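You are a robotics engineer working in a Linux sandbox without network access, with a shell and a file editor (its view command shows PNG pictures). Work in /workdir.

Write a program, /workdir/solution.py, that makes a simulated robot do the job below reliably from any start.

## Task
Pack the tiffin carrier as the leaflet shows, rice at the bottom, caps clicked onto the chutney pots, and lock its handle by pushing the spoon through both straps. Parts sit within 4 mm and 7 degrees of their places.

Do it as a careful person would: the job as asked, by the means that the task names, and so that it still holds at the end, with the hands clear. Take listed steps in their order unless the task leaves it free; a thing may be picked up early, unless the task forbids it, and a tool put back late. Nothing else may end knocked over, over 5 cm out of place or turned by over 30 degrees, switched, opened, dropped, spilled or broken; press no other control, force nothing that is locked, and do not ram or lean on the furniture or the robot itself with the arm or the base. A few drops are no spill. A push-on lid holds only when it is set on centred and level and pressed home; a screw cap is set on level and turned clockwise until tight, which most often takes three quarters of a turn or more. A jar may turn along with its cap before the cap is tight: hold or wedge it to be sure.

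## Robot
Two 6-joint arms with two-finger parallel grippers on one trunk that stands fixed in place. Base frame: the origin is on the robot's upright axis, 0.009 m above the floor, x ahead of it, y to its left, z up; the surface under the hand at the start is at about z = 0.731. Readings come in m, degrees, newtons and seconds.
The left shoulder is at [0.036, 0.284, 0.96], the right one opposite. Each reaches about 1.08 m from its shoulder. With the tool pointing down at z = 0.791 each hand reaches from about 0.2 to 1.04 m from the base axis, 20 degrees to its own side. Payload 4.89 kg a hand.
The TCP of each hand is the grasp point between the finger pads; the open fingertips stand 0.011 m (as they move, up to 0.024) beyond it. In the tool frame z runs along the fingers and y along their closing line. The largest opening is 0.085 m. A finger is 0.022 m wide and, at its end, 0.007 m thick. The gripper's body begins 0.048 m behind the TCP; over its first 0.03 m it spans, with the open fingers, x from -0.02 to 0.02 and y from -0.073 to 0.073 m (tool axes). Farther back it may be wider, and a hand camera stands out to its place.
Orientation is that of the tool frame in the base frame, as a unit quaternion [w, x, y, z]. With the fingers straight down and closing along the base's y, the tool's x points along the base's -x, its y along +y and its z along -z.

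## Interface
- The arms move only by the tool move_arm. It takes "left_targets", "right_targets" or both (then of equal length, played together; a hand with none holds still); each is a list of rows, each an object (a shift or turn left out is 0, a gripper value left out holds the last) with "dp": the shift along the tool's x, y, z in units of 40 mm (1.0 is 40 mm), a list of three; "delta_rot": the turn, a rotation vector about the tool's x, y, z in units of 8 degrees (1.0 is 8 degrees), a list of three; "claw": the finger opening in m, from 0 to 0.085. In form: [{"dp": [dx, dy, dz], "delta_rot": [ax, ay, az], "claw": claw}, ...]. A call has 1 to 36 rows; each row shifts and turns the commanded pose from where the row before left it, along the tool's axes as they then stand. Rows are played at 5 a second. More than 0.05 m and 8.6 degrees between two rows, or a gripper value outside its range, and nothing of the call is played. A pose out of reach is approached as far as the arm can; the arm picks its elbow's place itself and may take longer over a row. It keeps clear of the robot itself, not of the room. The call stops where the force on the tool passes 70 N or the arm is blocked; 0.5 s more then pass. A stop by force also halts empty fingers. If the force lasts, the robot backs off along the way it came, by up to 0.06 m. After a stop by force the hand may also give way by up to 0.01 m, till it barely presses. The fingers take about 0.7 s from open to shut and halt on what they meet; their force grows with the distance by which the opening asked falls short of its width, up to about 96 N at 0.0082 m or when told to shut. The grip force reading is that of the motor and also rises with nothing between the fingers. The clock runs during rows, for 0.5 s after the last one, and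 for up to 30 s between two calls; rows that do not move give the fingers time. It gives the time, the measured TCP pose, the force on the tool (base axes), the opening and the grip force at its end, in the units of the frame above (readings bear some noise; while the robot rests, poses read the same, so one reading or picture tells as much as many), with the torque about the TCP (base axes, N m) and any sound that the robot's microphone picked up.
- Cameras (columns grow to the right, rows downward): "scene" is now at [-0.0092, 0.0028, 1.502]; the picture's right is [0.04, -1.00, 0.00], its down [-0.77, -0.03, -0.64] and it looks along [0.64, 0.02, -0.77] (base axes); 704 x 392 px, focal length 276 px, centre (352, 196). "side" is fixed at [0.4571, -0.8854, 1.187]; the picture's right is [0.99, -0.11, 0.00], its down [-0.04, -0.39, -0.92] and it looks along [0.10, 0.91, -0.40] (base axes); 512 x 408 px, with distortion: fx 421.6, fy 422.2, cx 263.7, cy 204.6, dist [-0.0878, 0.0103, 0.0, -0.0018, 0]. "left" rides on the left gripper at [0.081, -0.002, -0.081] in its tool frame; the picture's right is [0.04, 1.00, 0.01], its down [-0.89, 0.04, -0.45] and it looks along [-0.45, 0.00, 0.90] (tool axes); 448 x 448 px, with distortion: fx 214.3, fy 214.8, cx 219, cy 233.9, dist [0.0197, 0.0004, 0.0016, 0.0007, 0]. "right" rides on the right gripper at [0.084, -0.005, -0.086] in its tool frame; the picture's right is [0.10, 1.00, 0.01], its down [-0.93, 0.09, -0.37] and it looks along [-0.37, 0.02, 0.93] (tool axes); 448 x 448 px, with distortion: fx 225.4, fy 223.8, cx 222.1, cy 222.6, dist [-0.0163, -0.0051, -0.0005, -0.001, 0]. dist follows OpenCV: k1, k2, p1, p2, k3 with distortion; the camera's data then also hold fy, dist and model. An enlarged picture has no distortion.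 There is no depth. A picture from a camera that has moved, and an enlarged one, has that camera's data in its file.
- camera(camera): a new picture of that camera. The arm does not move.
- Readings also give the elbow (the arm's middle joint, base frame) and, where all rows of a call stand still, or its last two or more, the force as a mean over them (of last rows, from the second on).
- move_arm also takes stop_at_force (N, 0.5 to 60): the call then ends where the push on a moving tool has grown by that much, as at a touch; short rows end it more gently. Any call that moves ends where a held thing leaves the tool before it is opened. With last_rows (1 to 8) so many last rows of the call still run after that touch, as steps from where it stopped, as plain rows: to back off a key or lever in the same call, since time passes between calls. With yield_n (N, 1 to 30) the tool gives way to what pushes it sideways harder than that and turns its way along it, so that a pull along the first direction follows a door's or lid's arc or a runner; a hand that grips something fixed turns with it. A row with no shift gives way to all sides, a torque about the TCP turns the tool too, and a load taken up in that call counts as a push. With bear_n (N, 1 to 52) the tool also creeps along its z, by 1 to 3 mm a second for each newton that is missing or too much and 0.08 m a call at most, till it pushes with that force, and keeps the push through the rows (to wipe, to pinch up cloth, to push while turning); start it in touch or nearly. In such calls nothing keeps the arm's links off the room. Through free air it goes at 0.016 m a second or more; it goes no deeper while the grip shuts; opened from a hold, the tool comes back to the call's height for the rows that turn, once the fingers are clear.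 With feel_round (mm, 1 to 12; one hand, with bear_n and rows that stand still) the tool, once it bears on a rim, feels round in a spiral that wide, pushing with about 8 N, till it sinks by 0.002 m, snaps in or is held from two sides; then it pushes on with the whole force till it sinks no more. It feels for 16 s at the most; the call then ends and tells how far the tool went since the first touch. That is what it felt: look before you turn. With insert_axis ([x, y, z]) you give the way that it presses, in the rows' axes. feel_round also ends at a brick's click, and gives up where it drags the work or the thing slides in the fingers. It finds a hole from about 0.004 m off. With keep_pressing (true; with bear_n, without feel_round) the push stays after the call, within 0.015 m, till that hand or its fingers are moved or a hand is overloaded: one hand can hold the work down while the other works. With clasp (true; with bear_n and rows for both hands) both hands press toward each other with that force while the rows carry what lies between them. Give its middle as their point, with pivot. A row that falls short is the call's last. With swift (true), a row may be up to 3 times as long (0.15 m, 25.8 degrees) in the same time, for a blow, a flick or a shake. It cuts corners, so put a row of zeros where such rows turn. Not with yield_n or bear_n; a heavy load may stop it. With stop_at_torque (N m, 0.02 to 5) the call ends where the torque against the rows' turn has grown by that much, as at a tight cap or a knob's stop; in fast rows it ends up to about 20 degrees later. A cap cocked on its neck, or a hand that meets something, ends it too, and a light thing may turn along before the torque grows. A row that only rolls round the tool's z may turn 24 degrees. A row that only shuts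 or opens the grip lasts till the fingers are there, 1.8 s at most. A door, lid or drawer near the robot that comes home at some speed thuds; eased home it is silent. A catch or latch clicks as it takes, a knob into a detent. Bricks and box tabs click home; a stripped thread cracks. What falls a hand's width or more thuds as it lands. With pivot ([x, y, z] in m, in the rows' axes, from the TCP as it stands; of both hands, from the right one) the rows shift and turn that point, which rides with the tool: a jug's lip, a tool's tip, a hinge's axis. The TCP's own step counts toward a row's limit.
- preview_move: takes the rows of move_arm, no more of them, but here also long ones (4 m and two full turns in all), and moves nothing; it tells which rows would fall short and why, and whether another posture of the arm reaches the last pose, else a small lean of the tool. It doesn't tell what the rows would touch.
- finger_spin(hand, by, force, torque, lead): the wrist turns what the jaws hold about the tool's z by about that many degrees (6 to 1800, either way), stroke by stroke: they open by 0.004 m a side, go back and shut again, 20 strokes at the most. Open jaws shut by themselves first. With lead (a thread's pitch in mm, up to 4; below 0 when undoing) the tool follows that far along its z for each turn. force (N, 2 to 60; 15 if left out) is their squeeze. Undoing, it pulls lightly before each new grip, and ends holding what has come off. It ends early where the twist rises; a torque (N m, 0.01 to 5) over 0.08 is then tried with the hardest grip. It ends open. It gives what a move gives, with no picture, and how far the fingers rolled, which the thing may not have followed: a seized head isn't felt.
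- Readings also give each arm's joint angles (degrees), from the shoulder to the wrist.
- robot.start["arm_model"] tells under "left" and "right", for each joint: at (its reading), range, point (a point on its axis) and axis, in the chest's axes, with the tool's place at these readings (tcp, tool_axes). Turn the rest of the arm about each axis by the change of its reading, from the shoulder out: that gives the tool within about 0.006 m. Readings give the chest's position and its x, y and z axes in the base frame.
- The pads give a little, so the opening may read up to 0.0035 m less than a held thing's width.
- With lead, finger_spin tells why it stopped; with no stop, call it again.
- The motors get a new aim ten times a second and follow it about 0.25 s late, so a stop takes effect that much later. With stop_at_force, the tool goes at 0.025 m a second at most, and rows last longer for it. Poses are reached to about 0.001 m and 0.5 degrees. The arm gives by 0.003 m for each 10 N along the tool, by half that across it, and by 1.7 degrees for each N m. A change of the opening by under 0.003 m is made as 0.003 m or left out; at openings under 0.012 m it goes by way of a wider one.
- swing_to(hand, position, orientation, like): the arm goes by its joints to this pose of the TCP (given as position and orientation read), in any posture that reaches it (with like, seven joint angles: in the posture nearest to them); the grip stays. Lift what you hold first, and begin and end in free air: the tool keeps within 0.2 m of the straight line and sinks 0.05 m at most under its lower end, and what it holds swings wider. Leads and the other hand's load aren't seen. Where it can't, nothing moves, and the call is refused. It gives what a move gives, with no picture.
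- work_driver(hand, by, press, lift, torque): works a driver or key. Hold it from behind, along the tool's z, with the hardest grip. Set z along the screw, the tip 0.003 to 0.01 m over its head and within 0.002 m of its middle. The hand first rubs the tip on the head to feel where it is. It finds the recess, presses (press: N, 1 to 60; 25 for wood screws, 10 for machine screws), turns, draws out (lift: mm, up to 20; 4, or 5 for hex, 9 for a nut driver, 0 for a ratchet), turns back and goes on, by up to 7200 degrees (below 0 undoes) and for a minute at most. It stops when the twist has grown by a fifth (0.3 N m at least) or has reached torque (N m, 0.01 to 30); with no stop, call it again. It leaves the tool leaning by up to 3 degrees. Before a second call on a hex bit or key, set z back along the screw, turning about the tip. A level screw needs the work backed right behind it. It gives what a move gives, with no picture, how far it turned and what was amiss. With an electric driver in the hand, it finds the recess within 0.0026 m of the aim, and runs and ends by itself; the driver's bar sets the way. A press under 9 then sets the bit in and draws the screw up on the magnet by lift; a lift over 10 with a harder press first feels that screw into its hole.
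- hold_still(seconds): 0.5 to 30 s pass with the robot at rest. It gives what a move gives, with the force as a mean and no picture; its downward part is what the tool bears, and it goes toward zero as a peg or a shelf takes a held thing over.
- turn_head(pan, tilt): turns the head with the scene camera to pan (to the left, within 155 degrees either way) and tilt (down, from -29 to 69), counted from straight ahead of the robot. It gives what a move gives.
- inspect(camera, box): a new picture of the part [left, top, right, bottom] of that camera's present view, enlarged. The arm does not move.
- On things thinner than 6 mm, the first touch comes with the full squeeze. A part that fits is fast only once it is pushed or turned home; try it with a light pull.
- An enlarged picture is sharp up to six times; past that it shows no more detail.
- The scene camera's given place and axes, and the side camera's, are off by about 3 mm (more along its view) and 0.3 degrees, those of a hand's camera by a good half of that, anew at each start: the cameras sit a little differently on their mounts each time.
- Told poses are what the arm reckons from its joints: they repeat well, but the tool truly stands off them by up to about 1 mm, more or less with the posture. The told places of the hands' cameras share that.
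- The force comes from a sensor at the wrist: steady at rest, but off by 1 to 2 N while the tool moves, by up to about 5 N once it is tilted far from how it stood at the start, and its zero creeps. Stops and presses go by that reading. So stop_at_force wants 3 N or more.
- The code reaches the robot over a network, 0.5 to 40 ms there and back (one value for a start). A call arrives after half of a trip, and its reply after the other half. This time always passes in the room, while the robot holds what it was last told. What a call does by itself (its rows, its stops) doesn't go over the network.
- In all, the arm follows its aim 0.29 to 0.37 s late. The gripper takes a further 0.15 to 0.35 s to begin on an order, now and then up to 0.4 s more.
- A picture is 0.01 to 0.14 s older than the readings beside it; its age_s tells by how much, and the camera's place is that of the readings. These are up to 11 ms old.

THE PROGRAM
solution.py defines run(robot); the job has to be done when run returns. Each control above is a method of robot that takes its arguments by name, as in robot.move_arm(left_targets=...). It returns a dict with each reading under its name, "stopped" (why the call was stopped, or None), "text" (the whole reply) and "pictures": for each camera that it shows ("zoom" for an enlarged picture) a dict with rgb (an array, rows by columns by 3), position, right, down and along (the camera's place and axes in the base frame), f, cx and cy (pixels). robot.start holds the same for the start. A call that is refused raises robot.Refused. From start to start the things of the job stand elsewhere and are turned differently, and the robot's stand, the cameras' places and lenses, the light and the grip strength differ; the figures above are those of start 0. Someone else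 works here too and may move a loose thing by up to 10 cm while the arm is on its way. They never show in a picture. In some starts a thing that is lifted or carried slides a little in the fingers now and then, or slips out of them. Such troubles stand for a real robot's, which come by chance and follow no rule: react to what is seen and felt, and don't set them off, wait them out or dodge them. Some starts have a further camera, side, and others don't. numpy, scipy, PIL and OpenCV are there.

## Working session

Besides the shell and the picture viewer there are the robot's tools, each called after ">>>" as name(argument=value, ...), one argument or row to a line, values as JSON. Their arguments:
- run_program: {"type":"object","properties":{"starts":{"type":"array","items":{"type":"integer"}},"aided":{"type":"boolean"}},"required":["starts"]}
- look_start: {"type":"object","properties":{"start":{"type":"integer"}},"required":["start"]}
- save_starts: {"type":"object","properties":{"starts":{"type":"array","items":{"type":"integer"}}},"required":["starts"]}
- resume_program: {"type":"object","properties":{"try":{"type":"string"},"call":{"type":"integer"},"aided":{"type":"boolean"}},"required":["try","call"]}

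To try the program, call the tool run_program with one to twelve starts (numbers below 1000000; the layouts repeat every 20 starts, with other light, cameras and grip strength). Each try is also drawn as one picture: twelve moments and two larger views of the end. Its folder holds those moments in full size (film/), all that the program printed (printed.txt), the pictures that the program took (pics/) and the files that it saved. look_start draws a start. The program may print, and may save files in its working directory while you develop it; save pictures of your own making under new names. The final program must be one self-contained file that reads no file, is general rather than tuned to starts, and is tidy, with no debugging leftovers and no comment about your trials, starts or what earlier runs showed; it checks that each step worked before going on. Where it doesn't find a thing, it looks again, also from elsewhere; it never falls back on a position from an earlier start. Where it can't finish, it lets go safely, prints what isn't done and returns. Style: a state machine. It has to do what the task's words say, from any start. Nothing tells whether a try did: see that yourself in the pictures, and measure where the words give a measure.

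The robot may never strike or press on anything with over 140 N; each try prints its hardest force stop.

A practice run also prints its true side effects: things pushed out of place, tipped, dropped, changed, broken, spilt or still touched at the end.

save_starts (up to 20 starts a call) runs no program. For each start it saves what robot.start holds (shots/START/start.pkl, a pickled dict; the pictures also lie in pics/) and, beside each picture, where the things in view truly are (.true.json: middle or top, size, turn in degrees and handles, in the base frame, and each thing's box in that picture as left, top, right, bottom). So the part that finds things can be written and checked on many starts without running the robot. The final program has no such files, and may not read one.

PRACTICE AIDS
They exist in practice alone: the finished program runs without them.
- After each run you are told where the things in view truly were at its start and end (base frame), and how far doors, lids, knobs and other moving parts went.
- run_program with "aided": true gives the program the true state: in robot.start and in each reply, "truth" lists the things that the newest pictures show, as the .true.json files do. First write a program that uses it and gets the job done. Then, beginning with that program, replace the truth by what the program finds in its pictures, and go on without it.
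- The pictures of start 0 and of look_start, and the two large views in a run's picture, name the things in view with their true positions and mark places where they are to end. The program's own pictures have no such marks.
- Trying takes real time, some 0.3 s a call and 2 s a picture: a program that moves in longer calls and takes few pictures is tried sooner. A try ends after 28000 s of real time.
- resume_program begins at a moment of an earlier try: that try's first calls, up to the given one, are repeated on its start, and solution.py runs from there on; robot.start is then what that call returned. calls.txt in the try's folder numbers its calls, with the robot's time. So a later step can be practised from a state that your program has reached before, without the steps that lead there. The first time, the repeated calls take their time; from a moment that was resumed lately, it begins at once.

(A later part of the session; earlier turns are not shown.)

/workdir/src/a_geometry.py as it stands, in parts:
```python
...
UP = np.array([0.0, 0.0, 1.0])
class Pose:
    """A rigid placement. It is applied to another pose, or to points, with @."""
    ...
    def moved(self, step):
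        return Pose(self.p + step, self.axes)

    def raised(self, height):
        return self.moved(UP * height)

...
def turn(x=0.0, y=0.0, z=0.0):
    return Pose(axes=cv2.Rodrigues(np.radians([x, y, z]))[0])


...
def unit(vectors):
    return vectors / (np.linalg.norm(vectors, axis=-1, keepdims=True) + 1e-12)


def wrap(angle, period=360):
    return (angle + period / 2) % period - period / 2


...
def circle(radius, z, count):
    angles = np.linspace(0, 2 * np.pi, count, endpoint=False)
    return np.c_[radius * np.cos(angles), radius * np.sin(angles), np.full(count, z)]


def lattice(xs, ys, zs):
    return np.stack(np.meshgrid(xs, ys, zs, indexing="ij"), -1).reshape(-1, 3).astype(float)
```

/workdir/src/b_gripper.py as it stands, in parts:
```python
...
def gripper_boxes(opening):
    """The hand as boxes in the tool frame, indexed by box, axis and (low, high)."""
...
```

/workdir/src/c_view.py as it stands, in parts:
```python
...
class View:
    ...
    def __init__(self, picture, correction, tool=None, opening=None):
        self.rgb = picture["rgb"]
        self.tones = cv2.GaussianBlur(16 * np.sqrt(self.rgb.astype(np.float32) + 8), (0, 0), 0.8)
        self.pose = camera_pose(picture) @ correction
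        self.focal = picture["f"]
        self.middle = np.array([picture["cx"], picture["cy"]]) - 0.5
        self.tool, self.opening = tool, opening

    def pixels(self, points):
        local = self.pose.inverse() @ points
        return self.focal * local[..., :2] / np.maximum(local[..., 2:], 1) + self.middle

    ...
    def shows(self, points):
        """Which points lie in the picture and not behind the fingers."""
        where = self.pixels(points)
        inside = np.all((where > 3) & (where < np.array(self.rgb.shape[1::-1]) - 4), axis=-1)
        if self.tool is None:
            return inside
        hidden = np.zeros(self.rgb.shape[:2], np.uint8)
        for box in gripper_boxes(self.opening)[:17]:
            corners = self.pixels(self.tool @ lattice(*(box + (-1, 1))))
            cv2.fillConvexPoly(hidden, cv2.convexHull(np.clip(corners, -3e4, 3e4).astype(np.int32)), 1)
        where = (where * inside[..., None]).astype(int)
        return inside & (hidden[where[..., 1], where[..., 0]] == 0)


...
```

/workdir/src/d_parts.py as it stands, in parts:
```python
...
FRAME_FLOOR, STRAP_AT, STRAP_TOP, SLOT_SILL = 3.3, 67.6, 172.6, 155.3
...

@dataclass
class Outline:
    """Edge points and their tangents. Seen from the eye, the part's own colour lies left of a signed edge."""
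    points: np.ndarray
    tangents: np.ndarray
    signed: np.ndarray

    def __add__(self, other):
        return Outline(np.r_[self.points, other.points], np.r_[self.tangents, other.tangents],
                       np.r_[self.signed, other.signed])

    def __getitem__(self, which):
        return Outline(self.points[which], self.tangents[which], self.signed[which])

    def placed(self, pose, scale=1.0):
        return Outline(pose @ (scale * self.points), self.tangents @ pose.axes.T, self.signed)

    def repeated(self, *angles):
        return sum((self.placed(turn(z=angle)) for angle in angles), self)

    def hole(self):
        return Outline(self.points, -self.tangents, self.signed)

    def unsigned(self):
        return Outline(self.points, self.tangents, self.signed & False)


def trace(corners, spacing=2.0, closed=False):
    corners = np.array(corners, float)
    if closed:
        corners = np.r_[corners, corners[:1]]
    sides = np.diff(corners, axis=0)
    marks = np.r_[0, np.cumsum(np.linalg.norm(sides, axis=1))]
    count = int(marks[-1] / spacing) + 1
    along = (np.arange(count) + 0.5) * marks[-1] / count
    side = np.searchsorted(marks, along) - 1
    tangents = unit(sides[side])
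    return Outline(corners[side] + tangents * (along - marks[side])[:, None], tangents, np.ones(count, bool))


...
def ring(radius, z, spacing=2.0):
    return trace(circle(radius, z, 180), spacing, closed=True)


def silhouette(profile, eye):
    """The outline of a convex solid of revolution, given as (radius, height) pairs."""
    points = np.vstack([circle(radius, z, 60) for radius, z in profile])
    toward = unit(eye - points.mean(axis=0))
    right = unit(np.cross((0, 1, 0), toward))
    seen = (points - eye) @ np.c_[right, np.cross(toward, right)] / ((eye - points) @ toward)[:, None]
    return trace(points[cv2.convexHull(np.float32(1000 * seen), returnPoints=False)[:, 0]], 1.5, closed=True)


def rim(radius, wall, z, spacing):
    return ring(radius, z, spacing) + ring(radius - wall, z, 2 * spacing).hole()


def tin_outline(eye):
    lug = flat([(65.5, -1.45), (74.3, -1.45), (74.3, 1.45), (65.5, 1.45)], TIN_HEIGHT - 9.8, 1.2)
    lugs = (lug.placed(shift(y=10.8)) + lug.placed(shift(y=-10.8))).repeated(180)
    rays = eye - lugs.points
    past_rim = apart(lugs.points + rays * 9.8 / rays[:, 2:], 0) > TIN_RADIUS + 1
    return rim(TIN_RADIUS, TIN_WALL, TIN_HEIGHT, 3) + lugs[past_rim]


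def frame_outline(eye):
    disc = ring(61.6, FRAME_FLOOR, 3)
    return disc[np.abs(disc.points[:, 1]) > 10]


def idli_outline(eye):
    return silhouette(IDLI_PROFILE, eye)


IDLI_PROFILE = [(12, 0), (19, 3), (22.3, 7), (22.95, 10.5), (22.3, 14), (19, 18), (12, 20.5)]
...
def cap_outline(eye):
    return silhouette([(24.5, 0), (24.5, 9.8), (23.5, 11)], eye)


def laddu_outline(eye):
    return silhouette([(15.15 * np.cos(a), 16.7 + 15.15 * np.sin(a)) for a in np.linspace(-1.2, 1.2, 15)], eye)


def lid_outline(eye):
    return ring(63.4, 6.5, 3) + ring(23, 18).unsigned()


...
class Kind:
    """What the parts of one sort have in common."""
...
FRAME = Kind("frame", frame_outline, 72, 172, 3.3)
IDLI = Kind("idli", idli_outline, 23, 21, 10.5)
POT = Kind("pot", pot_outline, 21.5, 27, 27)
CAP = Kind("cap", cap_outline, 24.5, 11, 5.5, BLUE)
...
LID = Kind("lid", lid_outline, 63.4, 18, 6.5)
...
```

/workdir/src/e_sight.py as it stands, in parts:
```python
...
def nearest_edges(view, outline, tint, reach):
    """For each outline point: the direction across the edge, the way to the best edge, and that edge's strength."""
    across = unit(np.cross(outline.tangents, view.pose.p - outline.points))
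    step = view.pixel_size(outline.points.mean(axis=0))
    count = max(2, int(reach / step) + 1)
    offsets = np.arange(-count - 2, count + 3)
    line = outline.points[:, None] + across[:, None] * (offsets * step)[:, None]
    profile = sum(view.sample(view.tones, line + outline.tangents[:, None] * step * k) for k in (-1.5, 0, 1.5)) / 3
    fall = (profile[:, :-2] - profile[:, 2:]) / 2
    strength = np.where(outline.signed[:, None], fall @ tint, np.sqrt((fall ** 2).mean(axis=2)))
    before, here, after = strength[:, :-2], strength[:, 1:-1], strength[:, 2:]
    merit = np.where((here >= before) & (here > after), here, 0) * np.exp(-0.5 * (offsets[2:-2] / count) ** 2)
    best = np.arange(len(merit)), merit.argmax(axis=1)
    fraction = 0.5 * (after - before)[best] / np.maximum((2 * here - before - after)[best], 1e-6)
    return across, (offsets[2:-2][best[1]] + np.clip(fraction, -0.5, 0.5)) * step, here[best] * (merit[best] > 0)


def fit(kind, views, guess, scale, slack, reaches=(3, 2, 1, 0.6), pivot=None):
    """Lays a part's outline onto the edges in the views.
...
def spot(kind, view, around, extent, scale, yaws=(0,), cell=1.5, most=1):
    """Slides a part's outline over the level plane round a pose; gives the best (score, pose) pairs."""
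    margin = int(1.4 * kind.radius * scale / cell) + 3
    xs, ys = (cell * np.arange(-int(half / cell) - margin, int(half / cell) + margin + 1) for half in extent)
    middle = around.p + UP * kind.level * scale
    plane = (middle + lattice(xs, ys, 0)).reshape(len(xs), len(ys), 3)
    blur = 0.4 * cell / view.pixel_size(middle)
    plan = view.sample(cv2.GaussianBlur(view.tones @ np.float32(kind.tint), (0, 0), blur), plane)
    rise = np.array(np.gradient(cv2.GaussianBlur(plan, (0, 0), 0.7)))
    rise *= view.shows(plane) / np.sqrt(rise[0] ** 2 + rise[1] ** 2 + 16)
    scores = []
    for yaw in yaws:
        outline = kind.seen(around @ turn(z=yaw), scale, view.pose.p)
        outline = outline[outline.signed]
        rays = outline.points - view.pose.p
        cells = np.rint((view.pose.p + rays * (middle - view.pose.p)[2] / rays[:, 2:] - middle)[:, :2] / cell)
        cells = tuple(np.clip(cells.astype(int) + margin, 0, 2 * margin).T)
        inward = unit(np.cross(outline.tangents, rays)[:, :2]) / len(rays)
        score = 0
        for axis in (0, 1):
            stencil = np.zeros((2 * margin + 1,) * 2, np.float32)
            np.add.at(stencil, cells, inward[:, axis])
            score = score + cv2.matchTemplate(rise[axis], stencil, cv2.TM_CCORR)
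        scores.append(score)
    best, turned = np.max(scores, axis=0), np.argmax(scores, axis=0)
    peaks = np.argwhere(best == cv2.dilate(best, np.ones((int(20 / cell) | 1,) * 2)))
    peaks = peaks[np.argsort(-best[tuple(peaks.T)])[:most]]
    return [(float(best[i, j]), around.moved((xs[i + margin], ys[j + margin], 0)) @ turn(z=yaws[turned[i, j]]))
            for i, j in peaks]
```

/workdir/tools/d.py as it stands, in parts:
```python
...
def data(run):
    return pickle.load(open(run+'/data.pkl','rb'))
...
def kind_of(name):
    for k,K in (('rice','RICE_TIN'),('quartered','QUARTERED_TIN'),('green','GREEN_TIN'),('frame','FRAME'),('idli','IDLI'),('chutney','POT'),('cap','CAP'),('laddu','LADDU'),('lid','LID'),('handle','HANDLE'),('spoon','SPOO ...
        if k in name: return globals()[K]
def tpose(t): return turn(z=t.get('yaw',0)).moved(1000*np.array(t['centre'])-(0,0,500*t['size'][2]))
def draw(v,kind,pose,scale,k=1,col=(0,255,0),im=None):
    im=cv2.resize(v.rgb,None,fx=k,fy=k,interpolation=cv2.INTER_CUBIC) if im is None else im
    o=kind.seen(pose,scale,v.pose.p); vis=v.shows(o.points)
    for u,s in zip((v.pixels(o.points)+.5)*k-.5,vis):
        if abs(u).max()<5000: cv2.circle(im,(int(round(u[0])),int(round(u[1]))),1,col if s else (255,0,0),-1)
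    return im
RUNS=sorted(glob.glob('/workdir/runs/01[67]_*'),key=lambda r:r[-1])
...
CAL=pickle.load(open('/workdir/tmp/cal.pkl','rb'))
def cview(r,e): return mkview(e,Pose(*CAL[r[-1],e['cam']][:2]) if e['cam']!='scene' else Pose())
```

```bash
cd /workdir; python3 - <<'E'
s=open('src/d_parts.py').read()
a=s.index('@dataclass\nclass Outline'); b=s.index('def trace(')
s=s[:a]+'''@dataclass
class Outline:
    """Edge points with their tangents.

    Seen from the eye, the part's own colour lies left of an outer edge (sense 1), right of an inner edge (-1), and
    on either side of an edge of sense 0.
    """
    points: np.ndarray
    tangents: np.ndarray
    sense: np.ndarray

    def __add__(self, other):
        return Outline(np.r_[self.points, other.points], np.r_[self.tangents, other.tangents],
                       np.r_[self.sense, other.sense])

    def __getitem__(self, which):
        return Outline(self.points[which], self.tangents[which], self.sense[which])

    def placed(self, pose, scale=1.0):
        return Outline(pose @ (scale * self.points), self.tangents @ pose.axes.T, self.sense)

    def both_ends(self):
        return self + self.placed(turn(z=180))

    def inner(self):
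        return Outline(self.points, self.tangents, -self.sense)

    def either_side(self):
        return Outline(self.points, self.tangents, 0 * self.sense)


'''+s[b:]
s=s.replace('.hole()','.inner()').replace('.unsigned()','.either_side()').replace('.repeated(180)','.both_ends()').replace('np.ones(count, bool)','np.ones(count)')
a=s.index('def silhouette('); b=s.index('def rim(')
s=s[:a]+'''def silhouette(points, eye, spacing=1.5):
    """The outline of the convex solid that the points span."""
    toward = unit(eye - points.mean(axis=0))
    right = unit(np.cross((0, 1, 0), toward))
    seen = (points - eye) @ np.c_[right, np.cross(toward, right)] / ((eye - points) @ toward)[:, None]
    return trace(points[cv2.convexHull(np.float32(1000 * seen), returnPoints=False)[:, 0]], spacing, closed=True)


def revolved(profile):
    return np.vstack([circle(radius, z, 60) for radius, z in profile])


'''+s[b:]
s=s.replace('silhouette(IDLI_PROFILE,','silhouette(revolved(IDLI_PROFILE),').replace('silhouette([(24.5, 0), (24.5, 9.8), (23.5, 11)],','silhouette(revolved([(24.5, 0), (24.5, 9.8), (23.5, 11)]),').replace('silhouette([(15.15','silhouette(revolved([(15.15').replace('1.2, 15)], eye)','1.2, 15)]), eye)')
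s=s.replace('''def frame_outline(eye):
    disc = ring(61.6, FRAME_FLOOR, 3)
    return disc[np.abs(disc.points[:, 1]) > 10]
''','''def strap_outline(eye, lowest, spacing):
    faces = STRAP_AT + np.array([-1.4, 1.4])
    corners = np.r_[lattice(faces, (-8.25, 8.25), (lowest, STRAP_TOP - 7.8)), lattice(faces, (-3.5, 3.5), STRAP_TOP)]
    strap = silhouette(corners, eye, spacing).either_side()
    return strap[strap.points[:, 2] > lowest + 1]


def straps_outline(eye, lowest=SLOT_SILL - 6, spacing=0.8):
    half_turn = turn(z=180)
    return strap_outline(eye, lowest, spacing) + strap_outline(half_turn @ eye, lowest, spacing).placed(half_turn)


def frame_outline(eye):
    disc = ring(61.6, FRAME_FLOOR, 3)
    return disc[np.abs(disc.points[:, 1]) > 10] + straps_outline(eye, FRAME_FLOOR, 4)
''')
s=s.replace('IDLI = Kind','STRAPS = Kind("straps", straps_outline, 70, 172, 165)\nIDLI = Kind')
open('src/d_parts.py','w').write(s)
s=open('src/e_sight.py').read()
s=s.replace("strength = np.where(outline.signed[:, None], fall @ tint, np.sqrt((fall ** 2).mean(axis=2)))","sense = outline.sense[:, None]\n    strength = np.where(sense, sense * (fall @ tint), np.sqrt((fall ** 2).mean(axis=2)))").replace("outline[outline.signed]","outline[outline.sense > 0]")
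s+='''

def support(kind, views, pose, scale):
    """How well a part's outline at a pose is borne out by the views, from 0 to 1."""
    borne = [np.zeros(1)]
    for view in views:
        outline = kind.seen(pose, scale, view.pose.p)
        _, error, strength = nearest_edges(view, outline, kind.tint, 1.2)
        borne.append((np.clip(strength / 6, 0, 1) * np.exp(-error ** 2))[view.shows(outline.points)])
    return np.concatenate(borne).mean()


def triangulate(kind, views, guess, scale, extent):
    """Spots a part near a guess in each view and puts it where the lines of sight meet."""
    lift = UP * kind.level * scale
    weights, total = 1e-3 * np.eye(3), 1e-3 * (guess.p + lift)
    for view in views:
        _, pose = spot(kind, view, guess, (extent, extent), scale, np.arange(-6, 7) if kind.period else (0,), 1.0)[0]
        ray = unit(pose.p + lift - view.pose.p)
        weights += np.eye(3) - np.outer(ray, ray)
        total += view.pose.p - ray * (ray @ view.pose.p)
    return Pose(np.linalg.solve(weights, total) - lift, pose.axes)
'''
open('src/e_sight.py','w').write(s)
s=open('src/c_view.py').read()
a=s.index('        if self.tool is None:\n            return inside'); b=s.index('        where = (where * inside')
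s=s[:a]+s[b:]
s=s.replace("(hidden[where","(self.hidden[where").replace('''        self.tool, self.opening = tool, opening
''','''        self.hidden = np.zeros(self.rgb.shape[:2], np.uint8)
        for box in gripper_boxes(opening)[:17] if tool else ():
            corners = self.pixels(tool @ lattice(*(box + (-1, 1))))
            cv2.fillConvexPoly(self.hidden, cv2.convexHull(np.clip(corners, -3e4, 3e4).astype(np.int32)), 1)
''')
open('src/c_view.py','w').write(s)
E
cat > tmp/t4.py <<'E'
import sys; sys.path.insert(0,'tools')
from d import *
from collections import defaultdict
res=defaultdict(list); ims=defaultdict(list)
for r in RUNS:
    D,_=data(r); G=defaultdict(list)
    for e in D:
        if 'thing' in e and e['tag']!='cal': G[e['cam'],e['tag'],str(e['thing']['centre'])].append(e)
    for (cam,name,_),es in G.items():
        K=kind_of(name)
        if len(es)<2 or (len(sys.argv)>1 and K.name not in sys.argv[1:]): continue
        t=es[0]['thing']; g=tpose(t); vs=[cview(r,e) for e in es]; s=(CAL[r[-1],'left'][2]+CAL[r[-1],'right'][2])/2
        if K is FRAME: g=g.raised(42)
        p=triangulate(K,vs,g.moved((4,-3,3)),s,25)
        if 'tin' in K.name or K is FRAME: p=max((p@turn(z=a) for a in np.arange(0,180,1.5)),key=lambda q:support(K,vs,q,s))
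        tl=15*(K in(IDLI,CAP,POT,LID))
        f=fit(K,vs,p,s,[5,5,5,tl,tl,3*(not tl)],(4,3,2,2,1,1,.6),pivot=p.raised(K.level))
        f2=fit(K,vs,p,s,[5,5,5,0,0,3*(not tl),.03])
        ff=f if t.get('tilt') else f2
        d=ff.pose@(0,0,t['size'][2]*500)-1000*np.array(t['centre'])
        if t.get('tilt') or f.pose.tilt>5: print(r[-1],name,'tilt',t.get('tilt'),round(f.pose.tilt,1),d,round(f.quality,2),round(f2.quality,2))
        elif K is FRAME: print(r[-1],cam,f2.pose.p,round(f2.pose.yaw%180,2),round(f2.scale/s,3),round(f2.quality,2))
        else: res[K.name].append(np.r_[d,wrap(f2.pose.yaw-g.yaw,180),100*(f2.scale/s-1),f.pose.tilt,f2.quality])
        for v in vs: ims[K.name].append(draw(v,K,ff.pose,ff.scale))
for k,a in res.items():
    a=np.array(a); print('%-14s'%k,len(a),'mean',a.mean(0),'maxdev',abs(a-a.mean(0)).max(0))
pickle.dump(dict(ims),open('tmp/ims.pkl','wb'))
E
time python3 tmp/t4.py
```

```text
0 left [695.89  31.61 741.36] 92.38 1.0 0.93
0 small idli tilt 0 5.8 [ 0.25  0.53 -1.3 ] 1.0 1.0
0 small idli tilt 0 7.0 [ 1.39  0.33 -2.64] 1.0 1.0
0 small idli tilt 0 5.5 [-0.81  0.6  -0.71] 1.0 1.0
0 blue pot cap tilt 20 20.1 [-0.6   0.61 -0.47] 0.97 0.61
0 right [695.31  31.52 742.08] 92.37 0.998 0.9
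1 left [626.86  15.84 756.44] 92.92 1.002 0.89
1 small idli tilt 0 5.6 [ 0.5  -0.42 -1.68] 1.0 1.0
1 small idli tilt 0 5.6 [-0.72  0.01 -1.77] 1.0 0.97
1 blue pot cap tilt 15 15.1 [-1.38 -0.37  0.01] 0.96 0.71
1 right [625.51  15.2  759.82] 92.23 0.997 0.83
2 left [631.45 -31.23 745.51] 86.44 1.004 0.85
2 small idli tilt 0 7.4 [ 0.1  -0.63 -0.94] 1.0 1.0
2 small idli tilt 29 9.8 [-0.58 -0.02  1.88] 0.75 0.67
2 small idli tilt 0 6.5 [-0.45 -0.36  0.46] 1.0 0.98
2 right [631.35 -31.27 745.98] 86.23 0.995 0.95
3 left [643.83  30.48 750.62] 95.75 0.996 0.82
3 small idli tilt 24 23.6 [ 0.16 -0.23  0.97] 1.0 0.48
3 small idli tilt 0 5.7 [-0.3  -0.49 -0.39] 1.0 1.0
3 right [643.34  29.94 750.62] 95.58 1.0 0.93
4 left [697.5    3.61 752.89] 83.7 1.001 0.92
4 small idli tilt 0 5.2 [ 0.2   0.69 -0.45] 0.97 0.96
4 small idli tilt 0 9.5 [ 0.43 -0.2  -1.14] 0.95 0.96
4 small idli tilt 0 5.8 [-0.15 -0.09  1.16] 0.97 0.9
4 small idli tilt 24 21.1 [0.56 0.88 0.19] 0.99 0.69
4 right [697.55   3.29 752.63] 83.6 1.003 0.91
6 left [710.23  25.3  756.13] 89.79 1.001 0.89
6 small idli tilt 0 10.1 [ 0.07 -2.06 -0.38] 0.91 0.87
6 small idli tilt 0 8.1 [-0.12 -0.99 -1.21] 1.0 1.0
6 small idli tilt 19 15.2 [ 0.25 -1.3   0.75] 1.0 0.9
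6 small idli tilt 18 14.6 [ 0.06 -1.79  0.4 ] 1.0 0.86
6 right [711.33  26.3  755.55] 89.7 1.0 0.86
7 left [680.51 -26.65 746.82] 91.89 1.006 0.93
7 chutney pot tilt 0 9.8 [-0.6  -0.57 -0.01] 0.88 0.88
7 small idli tilt 0 9.7 [ 0.76 -0.79 -2.46] 1.0 1.0
7 small idli tilt 0 7.5 [-0.2  -0.72 -0.67] 1.0 1.0
7 right [681.3  -25.99 747.26] 91.86 0.999 0.89
9 left [803.84 -39.81 752.26] 84.41 0.997 0.91
9 small idli tilt 0 7.1 [1.25 0.45 0.05] 1.0 1.0
9 small idli tilt 0 6.4 [ 0.71  0.34 -0.36] 1.0 1.0
9 small idli tilt 0 7.0 [ 0.93  0.24 -1.19] 1.0 1.0
9 small idli tilt 0 5.3 [-0.8  -0.16  0.17] 1.0 1.0
9 right [802.05 -40.68 750.52] 84.34 1.001 0.87
handle         15 mean [ 0.16 -0.08  0.5  -0.19 -0.04  0.    0.78] maxdev [1.6  0.91 1.97 0.7  0.82 0.   0.11]
spoon          16 mean [-1.5  11.46 10.01 -0.34 -0.42  0.    0.45] maxdev [ 4.65 16.28 32.04  2.38  3.3   0.    0.37]
laddu          17 mean [ 0.07 -0.06 -1.19 -0.01  0.89  0.    0.99] maxdev [1.46 0.91 1.67 0.16 0.57 0.   0.07]
rice tin       8 mean [ 0.51  0.14 -1.11 -0.03  0.21  0.    0.97] maxdev [0.57 0.98 1.61 0.57 0.91 0.   0.05]
green tin      8 mean [-0.08 -0.1  -0.62 -0.1   0.16  0.    0.97] maxdev [1.2  1.23 0.96 0.36 0.52 0.   0.02]
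pot            15 mean [ 0.21 -0.02 -0.65  0.    0.67  1.71  0.99] maxdev [0.92 1.38 1.96 0.   0.55 1.4  0.08]
idli           8 mean [ 0.08 -0.17  1.24 -0.    0.18  3.49  0.99] maxdev [1.62 1.2  2.63 0.   0.52 1.52 0.07]
cap            14 mean [-0.01 -0.29  0.43  0.   -0.79  2.37  0.97] maxdev [1.06 0.6  1.25 0.   0.49 1.97 0.04]
quartered tin  8 mean [ 0.19 -0.16 -1.18  0.16  0.13  0.    0.88] maxdev [1.31 1.55 1.08 0.33 0.52 0.   0.04]
lid            8 mean [ 0.04 -0.11 -1.27  0.    1.12  1.52  0.95] maxdev [1.13 0.7  1.1  0.   0.27 0.65 0.02]
real	0m28.910s
user	0m26.495s
sys	0m0.653s
```

```bash
cd /workdir && ls && ls src dev tools tmp runs && cat src/a_geometry.py src/b_gripper.py src/c_view.py
```

```text
dev
exp
pics
runs
shots
solution.py
src
start0
tmp
tools
dev:
collect.py
log.py

runs:
002_start0
003_start0
004_start0
005_start0
006_start0
007_start0
008_start0
009_start0
010_start0
011_start0
012_start0
013_start0
014_start0
015_start0
016_start1
016_start3
017_start0
017_start2
017_start4
017_start6
017_start7
017_start9

src:
a_geometry.py
b_gripper.py
c_view.py
d_parts.py
e_sight.py
g_arm.py

tmp:
a.png
b.png
ba.py
c.png
cal.pkl
cal0.pkl
ims.pkl
m.py
reach.py
rows.pkl
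t1.py
t2.py
t3.py
t4.py

tools:
d.py
ef.py
mont.py
sheet.py
tab.py
v.py
"""Packs the tiffin carrier as its leaflet shows and locks the handle with the spoon.

Lengths are in millimetres and angles in degrees, in the robot's base frame. A part's own frame has its origin in
the middle of its foot, z up, and x along its straps, lugs or length. Sizes are nominal: the cameras measure the
one factor by which the set at hand differs from them.
"""
from dataclasses import dataclass, field
from enum import Enum, auto
from itertools import product

import cv2
import numpy as np
from scipy.spatial.transform import Rotation


class Trouble(Exception):
    """A step did not go as it should."""


# ---------------------------------------------------------------------------------------------------- geometry

UP = np.array([0.0, 0.0, 1.0])


class Pose:
    """A rigid placement. It is applied to another pose, or to points, with @."""

    def __init__(self, p=(0, 0, 0), axes=np.eye(3)):
        self.p = np.array(p, float)
        self.axes = np.array(axes, float)

    def __matmul__(self, other):
        if isinstance(other, Pose):
            return Pose(self.p + self.axes @ other.p, self.axes @ other.axes)
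        return np.asarray(other) @ self.axes.T + self.p

    def inverse(self):
        return Pose(-self.p @ self.axes, self.axes.T)

    def moved(self, step):
        return Pose(self.p + step, self.axes)

    def raised(self, height):
        return self.moved(UP * height)

    def levelled(self):
        return Pose(self.p, turn(z=self.yaw).axes)

    @property
    def yaw(self):
        """The turn about the upright that remains once the tilt is taken out."""
        a = self.axes
        return np.degrees(np.arctan2(a[1, 0] - a[0, 1], a[0, 0] + a[1, 1]))

    @property
    def tilt(self):
        return np.degrees(np.arccos(np.clip(self.axes[2, 2], -1, 1)))

    @property
    def rotation(self):
        return Rotation.from_matrix(self.axes).as_rotvec(degrees=True)


def shift(x=0.0, y=0.0, z=0.0):
    return Pose((x, y, z))


def turn(x=0.0, y=0.0, z=0.0):
    return Pose(axes=cv2.Rodrigues(np.radians([x, y, z]))[0])


def down(yaw=0.0, pitch=0.0):
    """The tool pointing down, turned about the upright and then leant about its closing line."""
    return turn(z=yaw) @ turn(y=180 + pitch)


def unit(vectors):
    return vectors / (np.linalg.norm(vectors, axis=-1, keepdims=True) + 1e-12)


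def wrap(angle, period=360):
    return (angle + period / 2) % period - period / 2


def apart(a, b):
    """The distance of two points as seen from above."""
    return np.linalg.norm((np.asarray(a) - b)[..., :2], axis=-1)


def circle(radius, z, count):
    angles = np.linspace(0, 2 * np.pi, count, endpoint=False)
    return np.c_[radius * np.cos(angles), radius * np.sin(angles), np.full(count, z)]


def lattice(xs, ys, zs):
    return np.stack(np.meshgrid(xs, ys, zs, indexing="ij"), -1).reshape(-1, 3).astype(float)


# ----------------------------------------------------------------------------------------------------- gripper

WIDE_OPEN = 85.0


def finger_reach(opening):
    """How far the fingertips stand beyond the TCP: they swing on links."""
    return np.sqrt(57.5 ** 2 - (opening / 2 - 5.7) ** 2) - 33


def gripper_boxes(opening):
    """The hand as boxes in the tool frame, indexed by box, axis and (low, high)."""
    y, z = opening / 2, finger_reach(opening)
    finger = [(-11, 11, y, y + 7.5, z - 38, z),
              (-7.5, 7.5, y + 7.5, y + 12, z - 38, z - 6),
              (-7.5, 7.5, y + 7.5, y + 14, z - 38, z - 9),
              (-13, 13, y + 1, y + 16, z - 60, z - 38),
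              (-7.5, 7.5, y + 14, y + 33, z - 60, z - 42),
              (-18, 18, 5, y + 12, -88, z - 60),
              (-6, 6, y + 12, y / 2 + 54, -58, z - 60),
              (-6, 6, 20, 71, -86, -55)]
    mirrored = [(x0, x1, -y1, -y0, z0, z1) for x0, x1, y0, y1, z0, z1 in finger]
    body = [(-13, 13, -43, 43, -110, -50), (-55, -30, -17, 17, -123, -81),
            (-38, 38, -22, 22, -240, -99), (-22, 22, -38, 38, -240, -99), (-31, 31, -31, 31, -240, -99)]
    camera = [(62, 104, -19, 19, -120, -79), (35, 75, -8, 8, -128, -101)]
    return np.array(finger + mirrored + body + camera, float).reshape(-1, 3, 2)


def clearance(points, tool, opening):
    """The least distance between the hand and the points, below zero where one lies inside it."""
    local = tool.inverse() @ points
    local = local[np.all(np.abs(local - (25, 0, -105)) < (100, 100, 150), axis=1)].astype(np.float32)
    if not len(local):
        return 20.0
    boxes = gripper_boxes(opening).astype(np.float32)
    gaps = np.maximum(boxes[:, :, 0] - local[:, None], local[:, None] - boxes[:, :, 1])
    return float((np.linalg.norm(np.maximum(gaps, 0), axis=2) + np.minimum(gaps.max(axis=2), 0)).min())


def lowest_point(tool, opening):
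    return tool.p[2] + (gripper_boxes(opening) * tool.axes[2][:, None]).min(axis=2).sum(axis=1).min()


# ---------------------------------------------------------------------------------------------------- pictures

def camera_pose(picture):
    axes = np.array([picture["right"], picture["down"], picture["along"]]).T
    return Pose(1000 * np.array(picture["position"]), Rotation.from_matrix(axes).as_matrix())


class View:
    """An undistorted picture, where it was taken from, and the hand that may hide some of it."""

    def __init__(self, picture, correction, tool=None, opening=None):
        self.rgb = picture["rgb"]
        self.tones = cv2.GaussianBlur(16 * np.sqrt(self.rgb.astype(np.float32) + 8), (0, 0), 0.8)
        self.pose = camera_pose(picture) @ correction
        self.focal = picture["f"]
        self.middle = np.array([picture["cx"], picture["cy"]]) - 0.5
        self.hidden = np.zeros(self.rgb.shape[:2], np.uint8)
        for box in gripper_boxes(opening)[:17] if tool else ():
            corners = self.pixels(tool @ lattice(*(box + (-1, 1))))
            cv2.fillConvexPoly(self.hidden, cv2.convexHull(np.clip(corners, -3e4, 3e4).astype(np.int32)), 1)

    def pixels(self, points):
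        local = self.pose.inverse() @ points
        return self.focal * local[..., :2] / np.maximum(local[..., 2:], 1) + self.middle

    def sample(self, image, points):
        """The image's values at a two-dimensional array of points."""
        where = self.pixels(points).astype(np.float32)
        return cv2.remap(image, where, None, cv2.INTER_LINEAR, borderMode=cv2.BORDER_REPLICATE)

    def pixel_size(self, point):
        return max((self.pose.inverse() @ point)[2], 30) / self.focal

    def shows(self, points):
        """Which points lie in the picture and not behind the fingers."""
        where = self.pixels(points)
        inside = np.all((where > 3) & (where < np.array(self.rgb.shape[1::-1]) - 4), axis=-1)
        where = (where * inside[..., None]).astype(int)
        return inside & (self.hidden[where[..., 1], where[..., 0]] == 0)


class Camera:
    """Takes enlarged pictures of a place. It rides on a hand or stands still."""

    def __init__(self, robot, name, carrier=Pose()):
        self.robot, self.name = robot, name
        self.lens = robot.camera(camera=name)["pictures"][name]
        self.mount = carrier.inverse() @ camera_pose(self.lens)
        self.correction = Pose()

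    def view(self, point, radius, tool=None, opening=None):
        x, y, depth = ((tool or Pose()) @ self.mount @ self.correction).inverse() @ point
        size = np.array(self.lens["rgb"].shape[1::-1])
        half = size * np.clip(self.lens["f"] * radius / depth / size.min(), 1 / 12, 1 / 2)
        middle = self.lens["f"] * np.array([x, y]) / depth + (self.lens["cx"], self.lens["cy"])
        middle = np.clip(middle, half, size - half)
        box = [int(round(edge)) for edge in np.r_[middle - half, middle + half]]
        return View(self.robot.inspect(camera=self.name, box=box)["pictures"]["zoom"], self.correction, tool, opening)
```

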